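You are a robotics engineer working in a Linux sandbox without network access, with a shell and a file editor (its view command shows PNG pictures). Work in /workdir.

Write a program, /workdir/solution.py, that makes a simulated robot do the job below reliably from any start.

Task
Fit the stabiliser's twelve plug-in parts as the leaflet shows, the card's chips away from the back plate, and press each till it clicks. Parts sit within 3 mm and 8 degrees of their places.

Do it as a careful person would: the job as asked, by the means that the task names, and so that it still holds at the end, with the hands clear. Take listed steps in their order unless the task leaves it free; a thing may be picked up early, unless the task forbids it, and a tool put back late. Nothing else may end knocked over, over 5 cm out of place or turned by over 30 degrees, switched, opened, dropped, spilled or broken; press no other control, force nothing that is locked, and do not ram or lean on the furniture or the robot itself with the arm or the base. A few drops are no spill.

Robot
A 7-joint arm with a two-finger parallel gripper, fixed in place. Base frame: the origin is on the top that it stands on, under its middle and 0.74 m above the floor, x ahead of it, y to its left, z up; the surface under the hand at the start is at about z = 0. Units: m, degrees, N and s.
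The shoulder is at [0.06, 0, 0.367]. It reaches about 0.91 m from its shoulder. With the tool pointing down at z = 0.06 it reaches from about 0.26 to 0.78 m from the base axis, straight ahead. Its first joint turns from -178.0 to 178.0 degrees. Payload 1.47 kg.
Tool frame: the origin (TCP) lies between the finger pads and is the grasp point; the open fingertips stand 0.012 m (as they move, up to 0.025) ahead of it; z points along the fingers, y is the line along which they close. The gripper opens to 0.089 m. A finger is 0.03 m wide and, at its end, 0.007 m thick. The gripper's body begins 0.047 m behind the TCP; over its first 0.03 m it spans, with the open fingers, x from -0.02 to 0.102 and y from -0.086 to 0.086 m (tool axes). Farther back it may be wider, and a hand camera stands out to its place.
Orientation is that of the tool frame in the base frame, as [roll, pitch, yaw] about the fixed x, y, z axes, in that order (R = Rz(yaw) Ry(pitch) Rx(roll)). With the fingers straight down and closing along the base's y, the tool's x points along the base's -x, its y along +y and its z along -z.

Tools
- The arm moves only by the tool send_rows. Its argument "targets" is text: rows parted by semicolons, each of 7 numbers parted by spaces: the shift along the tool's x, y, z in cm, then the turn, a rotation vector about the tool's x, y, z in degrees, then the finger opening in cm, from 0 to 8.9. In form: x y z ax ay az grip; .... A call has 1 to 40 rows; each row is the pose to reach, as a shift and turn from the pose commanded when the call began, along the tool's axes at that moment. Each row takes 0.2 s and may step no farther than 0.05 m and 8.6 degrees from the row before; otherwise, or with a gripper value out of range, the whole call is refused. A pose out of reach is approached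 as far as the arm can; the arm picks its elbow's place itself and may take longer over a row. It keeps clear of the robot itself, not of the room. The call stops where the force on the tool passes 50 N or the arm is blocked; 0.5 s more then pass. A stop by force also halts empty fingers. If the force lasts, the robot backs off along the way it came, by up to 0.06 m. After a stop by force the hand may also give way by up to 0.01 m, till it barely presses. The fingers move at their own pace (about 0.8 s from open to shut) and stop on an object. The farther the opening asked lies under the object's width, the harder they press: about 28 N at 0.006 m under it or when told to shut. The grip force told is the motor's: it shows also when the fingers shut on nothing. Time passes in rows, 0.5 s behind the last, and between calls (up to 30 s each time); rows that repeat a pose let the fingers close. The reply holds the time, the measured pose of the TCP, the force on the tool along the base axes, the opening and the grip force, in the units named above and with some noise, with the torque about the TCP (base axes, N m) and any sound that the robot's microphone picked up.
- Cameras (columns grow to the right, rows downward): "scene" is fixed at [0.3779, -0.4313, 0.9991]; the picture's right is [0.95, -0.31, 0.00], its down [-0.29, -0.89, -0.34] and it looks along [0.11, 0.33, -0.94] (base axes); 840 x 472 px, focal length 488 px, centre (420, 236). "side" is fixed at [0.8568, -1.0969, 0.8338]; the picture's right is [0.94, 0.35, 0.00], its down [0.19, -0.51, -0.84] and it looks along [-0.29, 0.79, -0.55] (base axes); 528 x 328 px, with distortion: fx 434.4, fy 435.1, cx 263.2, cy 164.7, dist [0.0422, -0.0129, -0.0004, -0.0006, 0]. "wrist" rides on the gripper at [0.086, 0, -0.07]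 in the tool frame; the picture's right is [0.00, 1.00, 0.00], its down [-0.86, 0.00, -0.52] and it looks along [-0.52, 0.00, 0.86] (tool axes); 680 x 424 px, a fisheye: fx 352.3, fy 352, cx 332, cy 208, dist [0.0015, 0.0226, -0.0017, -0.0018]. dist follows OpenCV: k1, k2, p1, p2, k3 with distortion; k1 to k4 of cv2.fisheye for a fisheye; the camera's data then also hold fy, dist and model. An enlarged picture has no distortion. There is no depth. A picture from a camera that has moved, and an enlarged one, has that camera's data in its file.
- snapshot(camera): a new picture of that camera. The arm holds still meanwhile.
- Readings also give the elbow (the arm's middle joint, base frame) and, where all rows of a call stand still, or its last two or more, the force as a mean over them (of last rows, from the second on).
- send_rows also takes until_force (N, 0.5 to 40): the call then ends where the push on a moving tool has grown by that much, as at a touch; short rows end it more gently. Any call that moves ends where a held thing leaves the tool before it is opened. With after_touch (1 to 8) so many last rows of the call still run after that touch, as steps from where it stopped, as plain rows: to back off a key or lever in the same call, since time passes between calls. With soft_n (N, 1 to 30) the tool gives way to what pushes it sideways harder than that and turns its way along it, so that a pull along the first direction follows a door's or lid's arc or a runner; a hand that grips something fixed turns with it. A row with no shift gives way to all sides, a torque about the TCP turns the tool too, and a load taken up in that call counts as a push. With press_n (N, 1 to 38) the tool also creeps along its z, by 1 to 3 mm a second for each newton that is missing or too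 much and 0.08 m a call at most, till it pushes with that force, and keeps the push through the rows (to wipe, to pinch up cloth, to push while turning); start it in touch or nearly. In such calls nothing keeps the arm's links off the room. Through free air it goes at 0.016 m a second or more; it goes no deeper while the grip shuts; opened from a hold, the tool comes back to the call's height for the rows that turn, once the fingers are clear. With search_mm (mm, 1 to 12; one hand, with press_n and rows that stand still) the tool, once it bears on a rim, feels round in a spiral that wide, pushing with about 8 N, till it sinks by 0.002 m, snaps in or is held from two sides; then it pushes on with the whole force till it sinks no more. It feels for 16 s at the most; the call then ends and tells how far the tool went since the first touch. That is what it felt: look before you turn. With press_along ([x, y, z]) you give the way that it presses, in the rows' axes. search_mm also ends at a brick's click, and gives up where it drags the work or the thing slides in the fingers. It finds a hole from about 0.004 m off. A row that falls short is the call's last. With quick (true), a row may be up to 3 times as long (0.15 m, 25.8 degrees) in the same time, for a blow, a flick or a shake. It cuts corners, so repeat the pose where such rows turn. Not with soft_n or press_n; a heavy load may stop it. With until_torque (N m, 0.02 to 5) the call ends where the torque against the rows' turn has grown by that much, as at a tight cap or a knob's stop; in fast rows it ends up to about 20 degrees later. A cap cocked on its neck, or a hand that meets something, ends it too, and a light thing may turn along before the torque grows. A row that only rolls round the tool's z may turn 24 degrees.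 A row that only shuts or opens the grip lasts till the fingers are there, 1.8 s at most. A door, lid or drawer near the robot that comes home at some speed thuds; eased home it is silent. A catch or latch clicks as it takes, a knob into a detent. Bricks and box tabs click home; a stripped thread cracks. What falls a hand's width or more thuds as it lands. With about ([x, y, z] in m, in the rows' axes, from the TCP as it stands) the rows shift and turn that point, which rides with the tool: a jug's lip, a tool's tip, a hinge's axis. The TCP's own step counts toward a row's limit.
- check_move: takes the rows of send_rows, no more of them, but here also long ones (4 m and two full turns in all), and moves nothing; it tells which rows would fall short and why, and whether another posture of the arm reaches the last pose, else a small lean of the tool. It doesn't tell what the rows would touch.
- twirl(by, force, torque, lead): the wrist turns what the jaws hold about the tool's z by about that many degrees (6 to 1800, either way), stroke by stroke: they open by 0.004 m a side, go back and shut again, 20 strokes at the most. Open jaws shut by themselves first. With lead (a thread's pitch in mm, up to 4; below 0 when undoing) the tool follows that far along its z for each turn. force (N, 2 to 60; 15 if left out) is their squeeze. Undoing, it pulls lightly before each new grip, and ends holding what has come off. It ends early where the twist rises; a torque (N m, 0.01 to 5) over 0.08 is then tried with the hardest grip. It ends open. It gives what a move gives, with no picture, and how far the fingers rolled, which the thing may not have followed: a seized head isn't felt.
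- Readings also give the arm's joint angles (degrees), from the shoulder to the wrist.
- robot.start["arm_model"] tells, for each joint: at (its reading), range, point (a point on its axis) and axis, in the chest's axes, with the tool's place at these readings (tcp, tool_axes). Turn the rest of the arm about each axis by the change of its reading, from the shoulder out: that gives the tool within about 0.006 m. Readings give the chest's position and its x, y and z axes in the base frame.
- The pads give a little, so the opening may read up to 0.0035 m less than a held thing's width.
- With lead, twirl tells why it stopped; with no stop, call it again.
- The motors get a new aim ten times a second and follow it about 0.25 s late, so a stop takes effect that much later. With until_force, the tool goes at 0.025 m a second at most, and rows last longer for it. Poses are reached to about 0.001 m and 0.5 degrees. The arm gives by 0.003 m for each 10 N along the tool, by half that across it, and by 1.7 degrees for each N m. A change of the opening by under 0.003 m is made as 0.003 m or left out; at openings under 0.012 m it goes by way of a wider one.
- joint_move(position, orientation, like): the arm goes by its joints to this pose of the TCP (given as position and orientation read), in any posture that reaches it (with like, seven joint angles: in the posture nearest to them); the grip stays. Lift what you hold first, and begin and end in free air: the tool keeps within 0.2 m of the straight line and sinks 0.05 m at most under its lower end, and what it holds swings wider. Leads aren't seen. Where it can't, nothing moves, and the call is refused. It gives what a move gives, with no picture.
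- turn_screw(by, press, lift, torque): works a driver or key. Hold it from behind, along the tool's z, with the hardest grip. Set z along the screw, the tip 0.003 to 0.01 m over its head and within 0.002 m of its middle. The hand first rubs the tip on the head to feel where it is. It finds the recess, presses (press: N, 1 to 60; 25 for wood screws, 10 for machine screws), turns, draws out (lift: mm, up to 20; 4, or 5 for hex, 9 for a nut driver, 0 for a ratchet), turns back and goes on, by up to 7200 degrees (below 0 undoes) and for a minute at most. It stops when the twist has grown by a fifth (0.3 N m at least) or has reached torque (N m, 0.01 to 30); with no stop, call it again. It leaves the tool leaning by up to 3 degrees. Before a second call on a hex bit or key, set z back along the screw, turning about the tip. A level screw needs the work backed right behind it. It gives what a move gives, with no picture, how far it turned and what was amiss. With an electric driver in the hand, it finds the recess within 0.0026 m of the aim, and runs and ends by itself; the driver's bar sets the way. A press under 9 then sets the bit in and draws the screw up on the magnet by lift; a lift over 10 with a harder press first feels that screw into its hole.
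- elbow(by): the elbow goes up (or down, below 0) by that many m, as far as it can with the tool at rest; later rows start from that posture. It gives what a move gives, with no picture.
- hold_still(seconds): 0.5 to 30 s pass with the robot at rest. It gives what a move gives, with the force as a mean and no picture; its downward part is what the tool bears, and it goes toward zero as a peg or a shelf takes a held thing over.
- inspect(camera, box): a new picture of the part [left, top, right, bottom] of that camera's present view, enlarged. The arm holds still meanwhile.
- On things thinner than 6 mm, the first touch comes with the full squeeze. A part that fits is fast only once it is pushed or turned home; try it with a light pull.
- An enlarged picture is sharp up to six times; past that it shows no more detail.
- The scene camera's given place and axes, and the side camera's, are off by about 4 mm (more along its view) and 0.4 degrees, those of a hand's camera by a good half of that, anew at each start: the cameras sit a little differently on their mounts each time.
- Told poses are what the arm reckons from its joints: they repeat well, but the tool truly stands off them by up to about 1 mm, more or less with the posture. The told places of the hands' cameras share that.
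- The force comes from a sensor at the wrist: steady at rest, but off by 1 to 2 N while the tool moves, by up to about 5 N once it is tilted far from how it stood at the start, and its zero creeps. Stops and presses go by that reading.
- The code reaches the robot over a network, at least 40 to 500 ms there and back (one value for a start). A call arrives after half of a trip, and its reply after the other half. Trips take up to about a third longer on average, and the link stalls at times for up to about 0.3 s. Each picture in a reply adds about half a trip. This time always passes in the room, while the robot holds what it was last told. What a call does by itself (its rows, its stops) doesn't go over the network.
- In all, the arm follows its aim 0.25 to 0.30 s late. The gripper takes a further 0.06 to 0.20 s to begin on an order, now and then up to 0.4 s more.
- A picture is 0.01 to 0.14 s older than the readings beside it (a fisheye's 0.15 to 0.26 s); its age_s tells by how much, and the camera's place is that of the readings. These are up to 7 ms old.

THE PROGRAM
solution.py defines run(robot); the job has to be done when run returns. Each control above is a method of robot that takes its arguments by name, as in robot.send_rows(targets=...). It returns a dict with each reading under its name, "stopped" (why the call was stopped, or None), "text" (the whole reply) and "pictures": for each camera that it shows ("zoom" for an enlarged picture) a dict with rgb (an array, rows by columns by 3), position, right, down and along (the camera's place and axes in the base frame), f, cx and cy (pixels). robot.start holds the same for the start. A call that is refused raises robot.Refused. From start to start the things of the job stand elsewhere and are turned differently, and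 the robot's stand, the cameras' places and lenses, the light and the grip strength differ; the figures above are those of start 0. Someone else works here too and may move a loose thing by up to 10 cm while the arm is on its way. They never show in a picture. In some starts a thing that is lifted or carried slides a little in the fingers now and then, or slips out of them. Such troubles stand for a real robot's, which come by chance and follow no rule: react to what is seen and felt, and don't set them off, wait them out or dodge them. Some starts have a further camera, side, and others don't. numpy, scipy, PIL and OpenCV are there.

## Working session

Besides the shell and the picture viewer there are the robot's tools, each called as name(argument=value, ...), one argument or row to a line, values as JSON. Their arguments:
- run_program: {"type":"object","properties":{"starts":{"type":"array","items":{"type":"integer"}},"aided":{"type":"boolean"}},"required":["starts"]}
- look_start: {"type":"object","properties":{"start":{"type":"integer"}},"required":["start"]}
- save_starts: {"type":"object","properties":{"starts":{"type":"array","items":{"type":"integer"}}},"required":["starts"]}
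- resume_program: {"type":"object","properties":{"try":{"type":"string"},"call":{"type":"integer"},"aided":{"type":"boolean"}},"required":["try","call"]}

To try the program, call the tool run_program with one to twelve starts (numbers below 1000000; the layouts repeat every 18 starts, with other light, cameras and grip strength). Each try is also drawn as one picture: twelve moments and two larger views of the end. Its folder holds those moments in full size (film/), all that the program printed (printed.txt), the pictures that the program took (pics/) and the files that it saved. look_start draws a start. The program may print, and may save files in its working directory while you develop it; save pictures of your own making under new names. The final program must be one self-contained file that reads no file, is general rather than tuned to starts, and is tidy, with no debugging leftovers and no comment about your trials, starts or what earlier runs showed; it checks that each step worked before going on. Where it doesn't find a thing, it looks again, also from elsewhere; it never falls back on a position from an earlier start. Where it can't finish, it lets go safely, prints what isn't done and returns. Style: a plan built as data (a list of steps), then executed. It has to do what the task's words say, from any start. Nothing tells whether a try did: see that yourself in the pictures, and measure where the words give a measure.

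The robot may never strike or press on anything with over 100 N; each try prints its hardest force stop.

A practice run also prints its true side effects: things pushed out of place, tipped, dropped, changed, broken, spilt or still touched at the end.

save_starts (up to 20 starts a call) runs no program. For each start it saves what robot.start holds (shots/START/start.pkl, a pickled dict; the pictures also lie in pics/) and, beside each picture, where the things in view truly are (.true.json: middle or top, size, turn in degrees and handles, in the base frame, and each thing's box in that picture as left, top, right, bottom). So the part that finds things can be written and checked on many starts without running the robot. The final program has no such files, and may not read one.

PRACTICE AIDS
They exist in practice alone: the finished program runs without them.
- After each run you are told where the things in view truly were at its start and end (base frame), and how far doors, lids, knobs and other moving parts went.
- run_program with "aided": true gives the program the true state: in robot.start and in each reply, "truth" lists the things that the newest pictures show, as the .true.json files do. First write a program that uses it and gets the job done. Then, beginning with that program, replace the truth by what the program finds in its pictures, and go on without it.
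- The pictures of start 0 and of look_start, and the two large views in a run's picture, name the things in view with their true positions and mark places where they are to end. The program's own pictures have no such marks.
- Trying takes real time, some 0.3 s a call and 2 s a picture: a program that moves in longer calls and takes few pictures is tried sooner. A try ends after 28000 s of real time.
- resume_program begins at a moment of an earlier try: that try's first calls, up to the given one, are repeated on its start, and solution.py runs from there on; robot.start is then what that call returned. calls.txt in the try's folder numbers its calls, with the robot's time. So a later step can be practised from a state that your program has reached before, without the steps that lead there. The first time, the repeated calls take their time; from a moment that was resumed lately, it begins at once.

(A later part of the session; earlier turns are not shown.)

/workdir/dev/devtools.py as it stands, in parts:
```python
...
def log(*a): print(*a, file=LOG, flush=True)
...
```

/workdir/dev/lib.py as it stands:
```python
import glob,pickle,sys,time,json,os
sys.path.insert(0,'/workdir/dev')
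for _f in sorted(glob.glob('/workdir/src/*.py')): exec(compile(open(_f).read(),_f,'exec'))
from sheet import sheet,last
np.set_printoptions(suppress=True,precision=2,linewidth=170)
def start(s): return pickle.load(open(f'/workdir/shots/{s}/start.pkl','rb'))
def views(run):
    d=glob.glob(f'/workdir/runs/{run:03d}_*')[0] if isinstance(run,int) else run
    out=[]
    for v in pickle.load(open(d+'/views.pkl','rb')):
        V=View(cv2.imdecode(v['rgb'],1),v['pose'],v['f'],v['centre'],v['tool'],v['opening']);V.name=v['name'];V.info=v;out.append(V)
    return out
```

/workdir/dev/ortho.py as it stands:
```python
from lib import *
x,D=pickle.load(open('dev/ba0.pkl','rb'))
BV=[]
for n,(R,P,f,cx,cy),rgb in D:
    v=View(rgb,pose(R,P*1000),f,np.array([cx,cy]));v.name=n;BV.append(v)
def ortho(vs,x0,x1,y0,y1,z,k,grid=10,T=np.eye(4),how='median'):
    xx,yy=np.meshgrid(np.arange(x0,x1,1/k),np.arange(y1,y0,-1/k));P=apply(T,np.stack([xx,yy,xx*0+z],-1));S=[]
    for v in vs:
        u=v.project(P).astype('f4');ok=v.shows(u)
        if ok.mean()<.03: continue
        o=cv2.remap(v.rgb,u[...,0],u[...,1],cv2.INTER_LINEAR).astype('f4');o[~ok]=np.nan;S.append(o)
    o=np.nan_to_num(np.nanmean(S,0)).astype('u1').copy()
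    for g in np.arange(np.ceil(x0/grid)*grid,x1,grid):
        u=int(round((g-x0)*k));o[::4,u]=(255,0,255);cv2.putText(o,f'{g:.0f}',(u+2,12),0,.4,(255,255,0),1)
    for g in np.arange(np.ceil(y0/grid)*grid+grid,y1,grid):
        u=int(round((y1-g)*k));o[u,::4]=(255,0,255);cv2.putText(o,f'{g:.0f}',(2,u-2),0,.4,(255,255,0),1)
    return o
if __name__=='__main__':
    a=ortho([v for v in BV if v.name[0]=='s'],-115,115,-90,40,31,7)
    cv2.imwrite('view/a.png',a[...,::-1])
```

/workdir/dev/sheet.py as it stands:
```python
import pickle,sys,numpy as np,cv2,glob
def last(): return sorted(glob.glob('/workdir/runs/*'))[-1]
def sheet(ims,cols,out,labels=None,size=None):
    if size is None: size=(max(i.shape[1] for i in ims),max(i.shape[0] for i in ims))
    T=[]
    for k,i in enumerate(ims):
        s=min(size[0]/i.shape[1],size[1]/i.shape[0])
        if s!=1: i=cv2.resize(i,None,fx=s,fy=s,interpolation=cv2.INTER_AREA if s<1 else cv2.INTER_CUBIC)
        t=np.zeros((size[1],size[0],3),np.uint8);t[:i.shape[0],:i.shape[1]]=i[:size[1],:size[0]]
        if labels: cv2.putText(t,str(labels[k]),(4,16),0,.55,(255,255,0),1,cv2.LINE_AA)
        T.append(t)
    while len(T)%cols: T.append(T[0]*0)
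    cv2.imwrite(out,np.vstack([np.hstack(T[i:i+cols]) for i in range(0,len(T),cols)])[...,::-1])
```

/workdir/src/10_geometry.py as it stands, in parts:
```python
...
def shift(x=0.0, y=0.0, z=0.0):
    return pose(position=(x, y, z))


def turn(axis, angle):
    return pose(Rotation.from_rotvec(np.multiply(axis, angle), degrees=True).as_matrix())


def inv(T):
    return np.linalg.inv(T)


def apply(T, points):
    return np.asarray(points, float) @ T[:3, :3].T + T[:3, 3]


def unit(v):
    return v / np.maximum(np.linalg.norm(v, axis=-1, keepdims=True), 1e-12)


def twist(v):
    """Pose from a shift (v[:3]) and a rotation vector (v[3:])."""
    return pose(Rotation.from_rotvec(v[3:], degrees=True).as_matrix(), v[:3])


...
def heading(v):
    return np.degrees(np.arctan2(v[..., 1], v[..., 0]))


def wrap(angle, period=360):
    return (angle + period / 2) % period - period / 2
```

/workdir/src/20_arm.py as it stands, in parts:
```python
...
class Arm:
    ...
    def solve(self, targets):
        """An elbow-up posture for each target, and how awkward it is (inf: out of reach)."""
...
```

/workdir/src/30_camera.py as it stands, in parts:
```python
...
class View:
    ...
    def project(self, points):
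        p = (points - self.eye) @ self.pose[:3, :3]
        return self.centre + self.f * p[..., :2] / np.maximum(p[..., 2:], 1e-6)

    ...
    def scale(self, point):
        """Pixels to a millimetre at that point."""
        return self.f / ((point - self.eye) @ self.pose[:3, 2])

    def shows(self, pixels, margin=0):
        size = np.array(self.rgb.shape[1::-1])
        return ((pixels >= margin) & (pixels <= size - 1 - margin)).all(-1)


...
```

View /workdir/view/a.png

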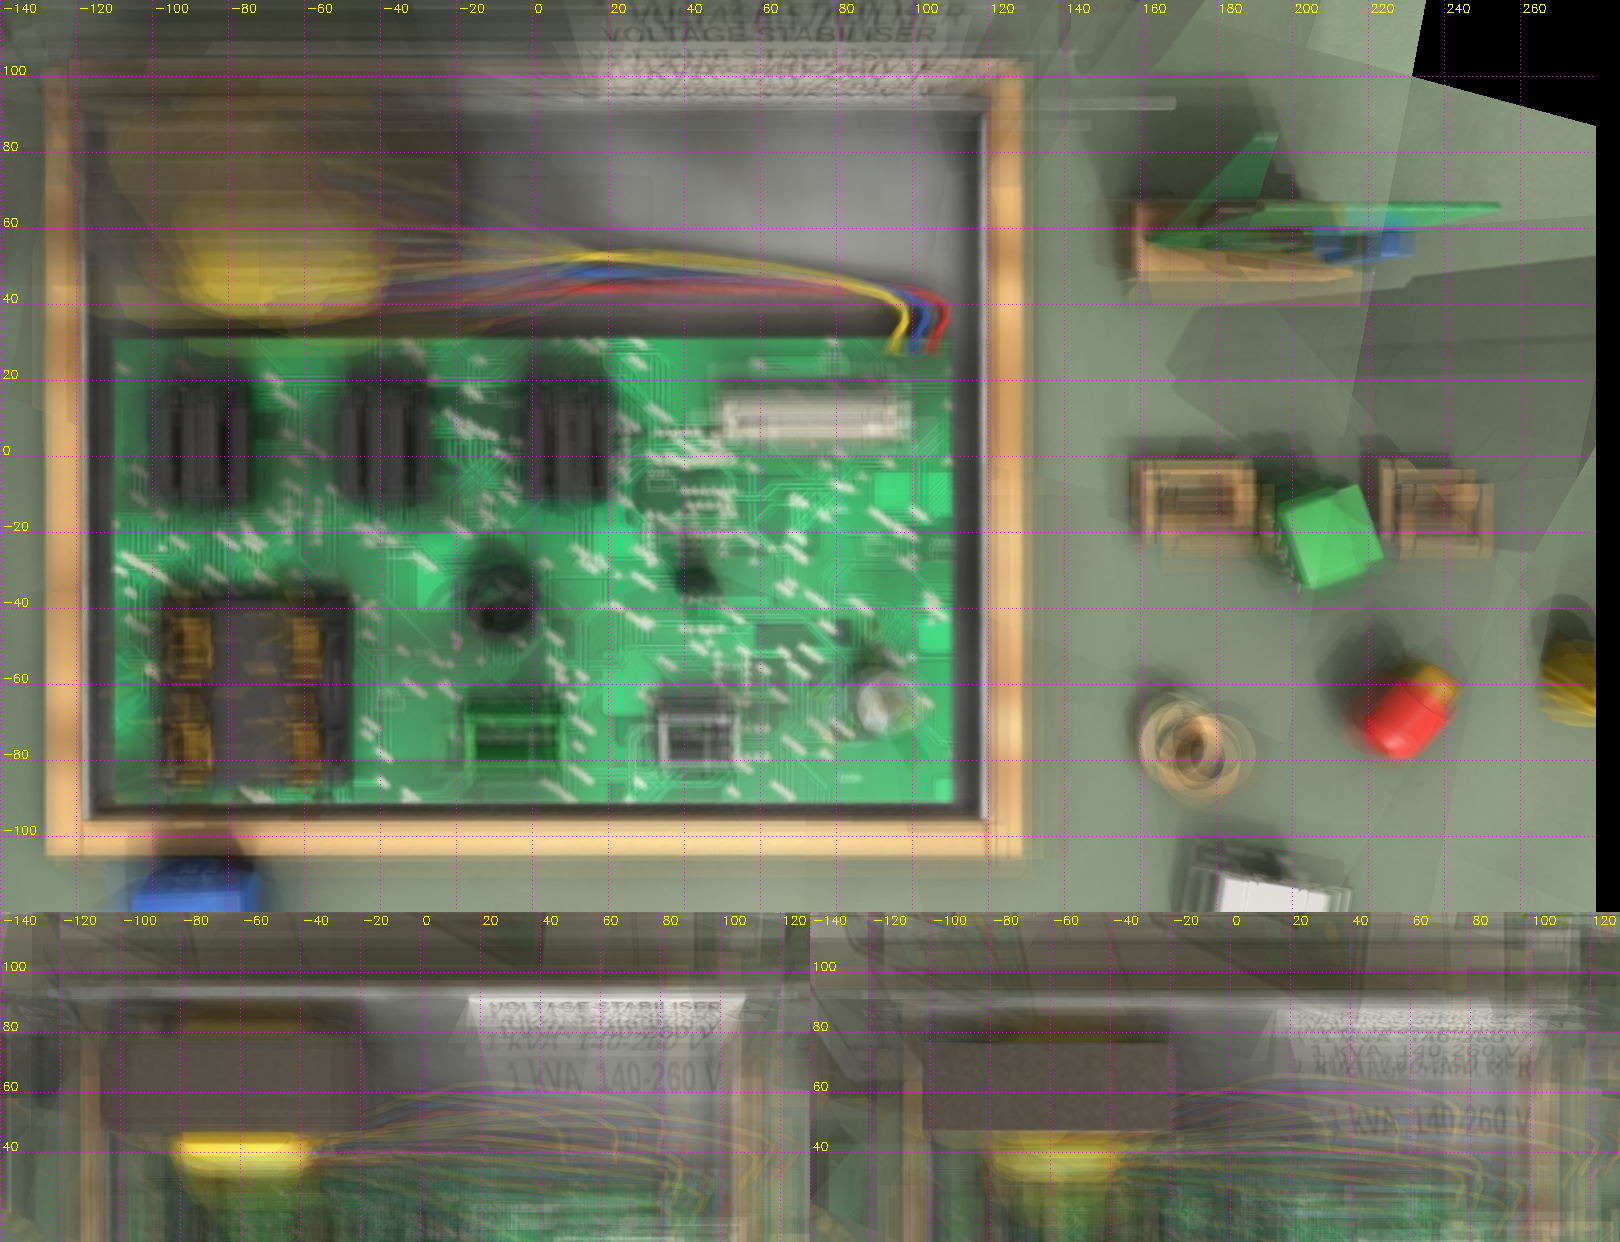

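```bash
cd /workdir; cat > src/32_solids.py <<'E'

# --------------------------------------------------------------------------- solids


class Solid:
    """A convex solid of one colour."""

    def __init__(self, points, colour):
        self.points, self.colour = np.array(points, float), colour
        hull = ConvexHull(self.points)
        same = np.abs(hull.equations[:, None] - hull.equations).max(-1) < 1e-4
        first, face = np.unique(same.argmax(1), return_inverse=True)
        self.planes = hull.equations[first]
        edges = sorted((*sorted(np.delete(hull.simplices[i], k)), *sorted((face[i], face[j])))
                       for i, around in enumerate(hull.neighbors) for k, j in enumerate(around)
                       if face[i] < face[j])
        self.edges = self.points[np.array(edges)[:, :2]]
        self.flanks = self.planes[np.array(edges)[:, 2:], :3]

    def moved(self, T):
        twin = object.__new__(Solid)
        twin.points, twin.colour = apply(T, self.points), self.colour
        twin.planes = self.planes @ inv(T)
        twin.edges, twin.flanks = apply(T, self.edges), self.flanks @ T[:3, :3].T
        return twin


def block(x, y, z, colour, bevel=0.0):
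    """A box between the given limits; a single number is a width centred on zero."""
    limits = np.array([(-v / 2, v / 2) if np.isscalar(v) else v for v in (x, y, z)], float)
    signs = np.array(list(itertools.product((-1, 1), repeat=3)))
    middle, half = limits.mean(1), np.ptp(limits, axis=1) / 2
    insets = bevel * (1 - np.eye(3)) if bevel else np.zeros((1, 3))
    return Solid(np.vstack([middle + signs * (half - inset) for inset in insets]), colour)


def turned(profile, colour, sides=32):
    """A round solid about z from (radius, height) pairs."""
    angles = np.arange(sides) * 2 * np.pi / sides
    return Solid([(r * np.cos(a), r * np.sin(a), z) for r, z in profile for a in angles], colour)


def placed(solids, x=0.0, y=0.0, z=0.0):
    return [solid.moved(shift(x, y, z)) for solid in solids]


class Body:
    """Solids that move together, with marks: lines that show on their faces."""

    def __init__(self, solids, marks=()):
        self.solids, self.marks = list(solids), list(marks)
        self.colours = np.array([s.colour for s in solids])
        self.planes = np.vstack([s.planes for s in solids])
        self.first_plane = np.cumsum([0] + [len(s.planes) for s in solids[:-1]])
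        self.edges = np.vstack([s.edges for s in solids])
        self.flanks = np.vstack([s.flanks for s in solids])
        self.points = np.vstack([s.points for s in solids])
        self.low, self.high = self.points.min(0), self.points.max(0)
        self.middle = (self.low + self.high) / 2
        self.radius = np.linalg.norm(self.points - self.middle, axis=1).max()

    def cast(self, eye, rays):
        """Distance along each ray to the body (inf: it misses), the solid and the normal met."""
        slope = (rays @ self.planes[:, :3].T).astype(np.float32)
        slope[slope == 0] = 1e-9
        reach = -(self.planes[:, :3] @ eye + self.planes[:, 3]).astype(np.float32) / slope
        entering = np.where(slope < 0, reach, -np.inf)
        enter = np.maximum.reduceat(entering, self.first_plane, 1)
        leave = np.minimum.reduceat(np.where(slope > 0, reach, np.inf), self.first_plane, 1)
        enter[(enter > leave) | (enter < 0)] = np.inf
        distance = enter.min(1)
        return distance, enter.argmin(1), self.planes[(entering == distance[:, None]).argmax(1), :3]


def cast(view, pixels, things):
    """Distance, colour and normal of what the pixels show among (body, pose) pairs."""
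    rays = view.rays(pixels)
    distance, colour = np.full(len(rays), np.inf), np.full(len(rays), "", dtype="U8")
    normal = np.zeros((len(rays), 3))
    for body, T in things:
        towards = apply(T, body.middle) - view.eye
        near = np.flatnonzero(np.linalg.norm(np.cross(rays, towards), axis=1) < body.radius)
        if len(near):
            d, solid, n = body.cast(apply(inv(T), view.eye), rays[near] @ T[:3, :3])
            first = d < distance[near]
            hit = near[first]
            distance[hit], colour[hit] = d[first], body.colours[solid[first]]
            normal[hit] = n[first] @ T[:3, :3].T
    return distance, colour, normal

E
cat > src/40_edges.py <<'E'

# --------------------------------------------------------------------------- fitting models to edges


def tint(rgb):
    """Warmth and greenness, which stay the same in light and shade."""
    r, g, b = np.moveaxis(np.log(np.asarray(rgb, np.float32) + 4), -1, 0)
    return np.stack([(r - b) / 2 ** .5, (2 * g - r - b) / 6 ** .5], -1)


def likeness(tints, colour):
    """From 0 to 1, how much the tints look like the named colour."""
    hue, spread, weakest, strongest = COLOURS[colour]
    strength = np.linalg.norm(tints, axis=-1)
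    off = np.maximum(weakest - strength, 0) / (0.2 * weakest + 0.01)
    off = off ** 2 + (np.maximum(strength - strongest, 0) / (0.2 * strongest + 0.01)) ** 2
    if spread:
        off = off + (wrap(heading(tints) - hue) / spread) ** 2
    return np.exp(-off / 2)


@dataclass
class Edges:
    """Points on a body's edges as one view shows them, and what was found across each."""
    view: View
    points: np.ndarray          # in the body's frame
    pixels: np.ndarray
    normals: np.ndarray         # in the picture, pointing out of the body
    colours: np.ndarray         # on the inner side
    kinds: np.ndarray           # OUTLINE, CREASE or MARK
    offsets: np.ndarray = None  # the places searched along the normals
    strength: np.ndarray = None


OUTLINE, CREASE, MARK = range(3)


def visible_edges(view, body, T, others=(), spacing=1.0):
    eye = apply(inv(T), view.eye)
    facing = (body.flanks * (eye - body.edges[:, :1])).sum(-1) > 0
    sharp = (body.flanks[:, 0] * body.flanks[:, 1]).sum(-1) < 0.85
    lines = body.edges[(facing[:, 0] != facing[:, 1]) | (facing.all(1) & sharp)]
    plain = len(lines)
    lines = np.vstack([lines, np.reshape(body.marks, (-1, 2, 3))])
    lengths = np.linalg.norm(lines[:, 1] - lines[:, 0], axis=1)
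    ends = np.cumsum(lengths)
    along = np.arange(spacing / 2, ends[-1], spacing)
    line = np.searchsorted(ends, along)
    direction = unit(lines[line, 1] - lines[line, 0])
    points = lines[line, 1] - direction * (ends[line] - along)[:, None]
    world = apply(T, points)
    pixels = view.project(world)
    tangent = view.project(apply(T, points + direction)) - pixels
    keep = view.shows(pixels, 4) & (np.linalg.norm(tangent, axis=1) > 0.3 * view.scale(world))
    points, world, pixels, is_mark = points[keep], world[keep], pixels[keep], line[keep] >= plain
    normals = unit(tangent[keep]) @ [[0, 1], [-1, 0]]
    sides = cast(view, np.vstack([pixels - normals * .6, pixels + normals * .6]), [(body, T), *others])
    depth, colour, normal = (np.stack(np.split(a, 2), 1) for a in sides)
    distance = np.linalg.norm(world - view.eye, axis=1)
    gap = np.minimum(depth - distance[:, None], 1e4)
    inner = np.abs(gap).argmin(1)
    rows = np.arange(len(points))
    slack = 0.3 + 3 / view.scale(world)
    keep = (np.abs(gap[rows, inner]) < slack) & (gap.min(1) > -slack)
    differs = colour[:, 0] != colour[:, 1]
    folds = (normal[:, 0] * normal[:, 1]).sum(1) < 0.85
    keep &= differs | folds | is_mark
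    kinds = np.where(is_mark, MARK, np.where(differs, OUTLINE, CREASE))
    normals = normals * (1 - 2 * inner)[:, None]
    return Edges(view, points[keep], pixels[keep], normals[keep], colour[rows, inner][keep], kinds[keep])


def search_edges(edges, reach):
    """Fill in how much each place across the edges, up to `reach` pixels off, looks like one."""
    stride = max(1.0, reach / 24)
    count = int(reach / stride) + 4
    across = np.arange(-count, count + 1) * stride
    tangents = edges.normals @ [[0, 1], [-1, 0]]
    profile = 0
    for slide in (-2, -1, 0, 1, 2):
        at = (edges.pixels + tangents * slide * stride)[:, None] + edges.normals[:, None] * across[:, None]
        at = at.astype(np.float32)
        profile = profile + cv2.remap(edges.view.rgb, at[..., 0], at[..., 1], cv2.INTER_LINEAR,
                                      borderMode=cv2.BORDER_REPLICATE) / 5
    slope = gaussian_filter1d(profile, 0.9, axis=1, order=1)
    slope /= gaussian_filter1d(profile, 2.5, axis=1) + 12
    bright = slope.mean(-1)
    step = np.sqrt(bright ** 2 + 3 * ((slope - bright[..., None]) ** 2).sum(-1))
    strength = np.minimum(step / 0.04, 1) * (1 + step)
    tints = tint(profile)
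    for colour in set(edges.colours[edges.kinds == OUTLINE]):
        rows = (edges.colours == colour) & (edges.kinds == OUTLINE)
        inside = np.roll(likeness(tints[rows], colour), 3, 1)
        outside = np.roll(likeness(tints[rows], colour), -3, 1)
        strength[rows] *= 0.3 + 0.7 * inside * (1 - 0.7 * outside)
    before, after = np.roll(step, 1, 1), np.roll(step, -1, 1)
    peak = (step >= before) & (step > after)
    fine = (after - before) / (2 * np.maximum(2 * step - before - after, 1e-9))
    edges.offsets = (across + np.clip(fine, -.5, .5) * stride)[:, 3:-3]
    edges.strength = np.where(peak, strength, 0)[:, 3:-3]
    return edges


def match(edges, pixels, sigma):
    """For edge points now at `pixels`: the way to the likeliest edge along the normal, and its merit."""
    misses = edges.offsets - ((pixels - edges.pixels) * edges.normals).sum(1)[:, None]
    merit = edges.strength * np.exp(-(misses / sigma) ** 2 / 2)
    best = merit.argmax(1)
    rows = np.arange(len(best))
    return misses[rows, best], merit[rows, best]


def adjust(sets, project, spreads, reach, start=None):
    """Parameters (with the given prior spreads) that bring the edge sets onto what was found.

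    project(x, i) gives the pixels of set i; reach is the search range in mm.
    """
    x = np.zeros(len(spreads)) if start is None else start.copy()
    scales = [e.scale for e in sets]
    base = [project(x, i) for i in range(len(sets))]
    slopes = [np.stack([((project(x + dx, i) - base[i]) * e.normals).sum(1) * 10
                        for dx in np.eye(len(x)) / 10], 1) for i, e in enumerate(sets)]
    for share in (.7, .5, .35, .25, .18, .13, .1, .1):
        H, g = np.diag(1 / np.square(spreads)), -x / np.square(spreads)
        for i, e in enumerate(sets):
            sigma = max(reach * share * scales[i], 1.2)
            miss, merit = match(e, project(x, i), sigma)
            weight = merit * np.where(e.kinds == OUTLINE, 1, 0.3) / (sigma ** 2 + miss ** 2)
            H += slopes[i].T * weight @ slopes[i]
            g += slopes[i].T @ (weight * miss)
        x += np.linalg.solve(H, g)
    return x


def read_edges(view, body, T, others, reach, spacing=1.0):
    edges = visible_edges(view, body, T, others(view), spacing)
    edges.scale = view.scale(apply(T, body.middle))
    return search_edges(edges, reach * edges.scale + 1) if len(edges.points) > 5 else None


def agreement(sets, T, kind=OUTLINE):
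    """From 0 to 1, the share of the body's edges that the pictures bear out."""
    merits = [match(e, e.view.project(apply(T, e.points)), max(0.25 * e.scale, 1.2))[1][e.kinds == kind]
              for e in sets]
    merits = np.minimum(np.concatenate(merits + [[]]) / 0.7, 1)
    return merits.sum() / (len(merits) + 3)


def fit(views, body, T, others, freedom, spreads, reaches=(3, 1)):
    """The pose of a body that suits the views, and how well it does.

    freedom(T, x) is the pose that the parameters x make of T.
    """
    first, x, sets = T, np.zeros(len(spreads)), []
    for reach in reaches:
        spacing = max(1.0, body.radius / 25)
        sets = [e for e in (read_edges(v, body, T, others, reach, spacing) for v in views) if e]
        if not sets:
            return T, 0.0, sets
        x = adjust(sets, lambda x, i: sets[i].view.project(apply(freedom(first, x), sets[i].points)),
                   spreads, reach, x)
        T = freedom(first, x)
    return T, agreement(sets, T), sets


def about(body):
    """Freedom to shift along the base axes and to turn about the body's middle."""
    def freedom(T, x):
        middle = apply(T, body.middle)
        return shift(*middle) @ twist(x) @ shift(*-middle) @ T
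    return freedom

E
cat > src/31_colours.py <<'E'

# Hue, its spread, and the weakest and strongest tint that count as the colour.
COLOURS = {
    "blue": (180, 12, 0.35, 1.6), "orange": (2, 7, 0.72, 1.8), "red": (-26, 7, 0.65, 1.9),
    "yellow": (26, 5, 0.65, 1.9), "brass": (20, 7, 0.55, 1.8), "green": (108, 14, 0.33, 1.1),
    "mat": (95, 28, 0.08, 0.22), "wood": (8, 9, 0.2, 0.62),
    "black": (0, 0, 0, 0.06), "grey": (0, 0, 0, 0.055), "white": (0, 0, 0, 0.065),
}

E
cat > dev/pm.py <<'E'
# parametric models for dimension fitting
from lib import *
def relay(p,c='blue'):
    return Body([block(p['w'],p['d'],(p['z0'],38),c,p['b'])]+[block((s*p['px']-p['pt']/2,s*p['px']+p['pt']/2),(k*p['py']-p['pw']/2,k*p['py']+p['pw']/2),(p['pz'],p['z0']),'brass') for s in(-1,1) for k in(-1,0,1)])
RELAY=dict(w=21,d=28,z0=8,b=.8,px=6,pt=1.2,py=7.5,pw=5,pz=0)
def link(p,c): return Body([block(p['w'],p['d'],(p['z0'],22),c,p['b']),block(p['pw'],p['pd'],(p['pz'],p['z0']+.5),c,.5)])
GREEN=dict(w=22,d=13,z0=6.5,b=.8,pw=19.6,pd=8,pz=0);GREY=dict(GREEN,w=17,pw=14.8)
def lamp(p): return Body([turned([(p['r'],p['z0']),(p['r'],p['z1']),(p['r2'],25)],'red'),turned([(p['pr']-.8,p['pz']),(p['pr'],p['pz']+.8),(p['pr'],p['z0'])],'brass')])
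LAMP=dict(r=8,z0=8,z1=22,r2=5,pr=5.5,pz=0)
def sink(p):
    return Body([block(p['w'],p['d'],(p['z0'],26),'white',.3)],[[(-7.5,s*p['d']/2,p['m']),(7.5,s*p['d']/2,p['m'])] for s in(-1,1)]+[[(k*p['mx'],s*p['d']/2,1),(k*p['mx'],s*p['d']/2,25)] for s in(-1,1) for k in(-1,1)])
SINK=dict(w=28,d=10,z0=0,m=16.5,mx=7.6)
def cap(p): return Body([turned([(p['r'],p['z1']),(p['r'],15),(p['r2'],16)],'yellow'),turned([(p['rk'],p['z0']),(p['rk'],p['z1'])],'yellow')])
CAP=dict(r=9,r2=8.2,rk=9.6,z0=0,z1=11)
def fuse(p): return Body([turned([(p['r']-.5,-p['l']/2),(p['r'],.5-p['l']/2),(p['r'],p['l']/2-.5),(p['r']-.5,p['l']/2)],'white').moved(turn(Y,90))])
FUSE=dict(r=5.15,l=38)
def cover(p): return Body([block(p['w'],p['d'],(p['z0'],23),'grey')])
COVER=dict(w=54,d=54,z0=0)
def card(p):
    t=p['t']/2
    return Body([block(p['w'],2*t,(p['z0'],46),'green',.3),block(40,2*t,(0,p['z0']),'brass')]+[block((p[k+'0'],p[k+'1']),(-t-p[k+'y'],-t),(p[k+'z'],p[k+'Z']),c,.3) for k,c in(('a','black'),('b','black'),('c','blue'))])
CARD=dict(w=54,t=1.6,z0=8,a0=-22,a1=-2,ay=3,az=17,aZ=24,b0=4,b1=13,by=3,bz=12,bZ=18,c0=15.5,c1=23,cy=6,cz=13,cZ=22)
def frame(w,d,wall,z,c): return [block((s*w/2-(wall if s>0 else 0),s*w/2+(wall if s<0 else 0)),d,z,c) for s in(-1,1)]+[block(w-2*wall,(s*d/2-(wall if s>0 else 0),s*d/2+(wall if s<0 else 0)),z,c) for s in(-1,1)]
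def board(p):
    z=p['z'];S=[block((p['x0'],p['x1']),(p['y0'],p['y1']),(z-1.6,z),'green')]
    for k in 'abc': S+=placed([block(p['rw'],p['rd'],(z,p['rz']),'black')],p['rx'+k],p['ry'])
    S+=placed([block(p['cw'],p['cd'],(z,p['cz']),'white')],p['cx'],p['cy'])
    S+=placed([turned([(p['lr'],z),(p['lr'],p['lz'])],'black')],p['lx'],p['ly'])
    S+=placed([block(p['tw'],p['td'],(z,p['tz']),'black',.4)],p['tx'],p['ty'])
    S+=placed(frame(p['gw'],p['gd'],2,(z,p['gz']),'green'),p['gx'],p['gy'])+placed(frame(p['yw'],p['gd'],2,(z,p['gz']),'grey'),p['yx'],p['yy'])
    S+=placed([turned([(p['pr'],z),(p['pr'],p['pz'])],'grey'),turned([(p['sr'],p['pz']),(p['sr'],p['sz']-.8),(p['sr']-.8,p['sz'])],'brass')],p['px'],p['py'])
    F=[block(p['fw'],p['fd'],(z,p['fz']),'black')]
    for s in(-1,1):
        for k in(-1,1):
            F+=placed([block(p['ew'],p['ed'],(p['fz'],p['ez']),'black')],k*p['ex'],s*p['fs'])
            F+=placed([block(p['kw'],p['kd'],(p['fz'],p['kb']),'brass')]+[block(p['kw'],sorted((j*p['kd']/2,j*(p['kd']/2-p['kt']))),(p['fz'],p['kz']),'brass') for j in(-1,1)],k*p['kx'],s*p['fs'])
    return Body(S+placed(F,p['fx'],p['fy']))
BOARD=dict(z=22.7,x0=-110,x1=110,y0=-91,y1=31,rw=24,rd=30,rz=31.5,rxa=-84.3,rxb=-37.5,rxc=9.3,ry=3,cw=47,cd=9.4,cz=31,cx=72,cy=9,lr=9.8,lz=31.5,lx=-7.5,ly=-37.7,tw=10,td=4.5,tz=37,tx=42,ty=-32.6,
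 gw=25.6,gd=13.4,gz=30,gx=-4.3,gy=-72.4,yw=20.8,yx=42.3,yy=-72.4,pr=8,pz=31,sr=3,sz=42,px=90,py=-62.8,fw=50,fd=50,fz=26,fx=-71.5,fy=-60.5,fs=13,ew=2,ed=10,ez=33,ex=21.5,kw=7,kd=14.5,kb=28,kt=2,kz=38,kx=13.5)
def fixture(p):
    S=frame(p['w'],p['d'],p['t'],(11,p['z']),'wood')
    S+=[block(238,(p['b0'],p['b1']),(11,p['bz']),'grey'),block((p['t0'],p['t1']),(p['t2'],p['t3']),(13,p['tz']),'black'),block((p['c0'],p['c1']),(p['c2'],p['c3']),(22,p['cz']),'yellow',5)]
    S+=placed(frame(p['aw'],p['ad'],3,(11,p['az']),'wood'),p['ax'],p['ay'])+placed(frame(p['ew'],p['ad'],3,(11,p['az']),'wood'),p['ex'],p['ey'])
    S+=placed([turned([(p['rr'],11),(p['rr'],p['rz'])],'wood')],p['rx'],p['ry'])+placed([block(p['kw'],p['kd'],(11,p['kz']),'wood')],p['kx'],p['ky'])
    for x in 'fg': S+=placed(frame(p['fw'],p['fd'],2,(11,p['fz']),'wood'),p[x+'x'],p['fy'])
    return Body(S)
FIX=dict(w=257,d=209,t=8,z=21,b0=92.5,b1=95,bz=54,t0=-103,t1=-21,t2=47,t3=77,tz=61,c0=-86,c1=-38,c2=35,c3=89,cz=52,aw=28,ad=16,az=17,ax=174,ay=-12,ew=23,ex=236,ey=-12,rr=10,rz=18,rx=171,ry=-77,kw=56,kd=12,kz=19,kx=190,ky=56,fw=47,fd=16,fz=21,fx=-185,gx=-255,fy=-32.5)
def draw(v,body,T,others=(),crop=True,size=420):
    e=visible_edges(v,body,T,others,max(.4,body.radius/120));im=v.rgb.copy()
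    for p,k in zip(e.pixels,e.kinds): cv2.circle(im,tuple((p*16).astype(int)),10,[(255,0,255),(0,255,255),(255,255,0)][k],-1,cv2.LINE_AA,4)
    if crop and len(e.pixels):
        a=np.maximum(e.pixels.min(0)-20,0).astype(int);b=(e.pixels.max(0)+20).astype(int);im=im[a[1]:b[1],a[0]:b[0]]
    return im
def fitdims(make,P,groups,reaches=(2.5,1.2,.7,.5),fixed=(),pose_sd=[2,2,1,1,1,3],view_sd=.25,spacing=1):
    """groups: [[views], T, others]; per-view shifts allowed."""
    P=dict(P);keys=[k for k in P if k not in fixed]
    VS={id(v):np.zeros(3) for g in groups for v in g[0]}
    for reach in reaches:
        B=make(P);Bs=[make({**P,k:P[k]+.05}) for k in keys];sets=[]
        for gi,g in enumerate(groups):
            for v in g[0]:
                e=read_edges(v,B,shift(*VS[id(v)])@g[1],lambda v:g[2],reach,spacing)
                if e is None: continue
                L=np.vstack([B.edges,np.reshape(B.marks,(-1,2,3))]);d=L[:,1]-L[:,0]
                t=np.clip(((e.points[:,None]-L[:,0])*d).sum(-1)/(d*d).sum(-1),0,1);dist=np.linalg.norm(L[:,0]+t[...,None]*d-e.points[:,None],axis=-1);j=dist.argmin(1);t=t[np.arange(len(j)),j][:,None]
                D=[]
                for b in Bs:
                    M=np.vstack([b.edges,np.reshape(b.marks,(-1,2,3))]);D.append((M[j,0]*(1-t)+M[j,1]*t-e.points)/.05 if len(M)==len(L) else e.points*0)
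                D=np.stack(D,-1);D[np.abs(D)>3]=0;sets.append((gi,e,D))
        n=len(keys);N=n+6*len(groups)+3*len(sets);x=np.zeros(N);fr=about(B)
        sd=np.r_[np.full(n,2.),np.tile(pose_sd,len(groups)),np.full(3*len(sets),view_sd)];x0=np.r_[np.zeros(N-3*len(sets)),np.concatenate([VS[id(e.view)] for _,e,_ in sets])]
        def proj(y,i):
            gi,e,D=sets[i];return e.view.project(apply(fr(groups[gi][1],y[n:n+6]),e.points+D@y[:n])+y[n+6:]+VS[id(e.view)])
        idx=[np.r_[:n,n+6*gi:n+6*gi+6,n+6*len(groups)+3*i:n+6*len(groups)+3*i+3] for i,(gi,_,_) in enumerate(sets)]
        J=[np.stack([((proj(d,i)-proj(d*0,i))*sets[i][1].normals).sum(1)*10 for d in np.eye(n+9)/10],1) for i in range(len(sets))]
        for share in (.7,.5,.35,.25,.2,.2):
            H=np.diag(1/sd**2);g=-(x+x0)/sd**2
            for i,(gi,e,D) in enumerate(sets):
                sig=max(reach*share*e.scale,1.2);miss,m=match(e,proj(x[idx[i]],i),sig);w=m*np.where(e.kinds==CREASE,.3,1)/(sig**2+miss**2)
                H[np.ix_(idx[i],idx[i])]+=J[i].T*w@J[i];g[idx[i]]+=J[i].T@(w*miss)
            x+=np.linalg.solve(H,g)
        for k,dx in zip(keys,x): P[k]+=dx
        for gi,g in enumerate(groups): g[1]=fr(g[1],x[n+6*gi:n+6*gi+6])
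        for i,(gi,e,D) in enumerate(sets): VS[id(e.view)]=VS[id(e.view)]+x[idx[i][-3:]]
    print({k:round(float(v),2) for k,v in P.items()})
    return P,VS
E
cat > dev/f1.py <<'E'
from pm import *
from o2 import V,BV
C=shift(390,322,0)
vs=[v for v in BV if v.name[0]=='s'][::2]
g=[[vs,np.eye(4),[]]]
P,VS=fitdims(board,BOARD,g,pose_sd=[.01]*6,view_sd=.02,spacing=1.5,reaches=(2.5,2,1.2,.7,.5))
B=board(P);pick=[v for v in BV if v.name in('s0_-90_30','s0_20_-25','s2_-60_-25','s3_100_-15','s4_150_10','s5_-90_30')]
sheet([draw(v,B,np.eye(4),crop=False) for v in pick],3,'view/a.png',size=(560,560))
E
time python3 dev/f1.py 2>&1 | tail
```

```text
{'z': 22.71, 'x0': -108.98, 'x1': 109.72, 'y0': -90.49, 'y1': 30.77, 'rw': 23.88, 'rd': 29.55, 'rz': 32.62, 'rxa': -84.19, 'rxb': -37.42, 'rxc': 9.31, 'ry': 3.0, 'cw': 47.29, 'cd': 9.52, 'cz': 30.73, 'cx': 72.01, 'cy': 8.96, 'lr': 9.97, 'lz': 30.6, 'lx': -7.57, 'ly': -37.81, 'tw': 10.11, 'td': 4.75, 'tz': 38.06, 'tx': 42.21, 'ty': -32.8, 'gw': 25.56, 'gd': 13.27, 'gz': 29.65, 'gx': -4.64, 'gy': -72.54, 'yw': 20.72, 'yx': 42.45, 'yy': -72.41, 'pr': 8.0, 'pz': 31.0, 'sr': 3.0, 'sz': 42.0, 'px': 90.0, 'py': -62.8, 'fw': 49.16, 'fd': 49.21, 'fz': 26.62, 'fx': -71.25, 'fy': -60.7, 'fs': 12.93, 'ew': 3.03, 'ed': 9.96, 'ez': 35.58, 'ex': 20.87, 'kw': 6.96, 'kd': 14.82, 'kb': 30.11, 'kt': 2.01, 'kz': 38.16, 'kx': 13.92}
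real	0m15.959s
user	0m21.744s
sys	0m0.746s
```

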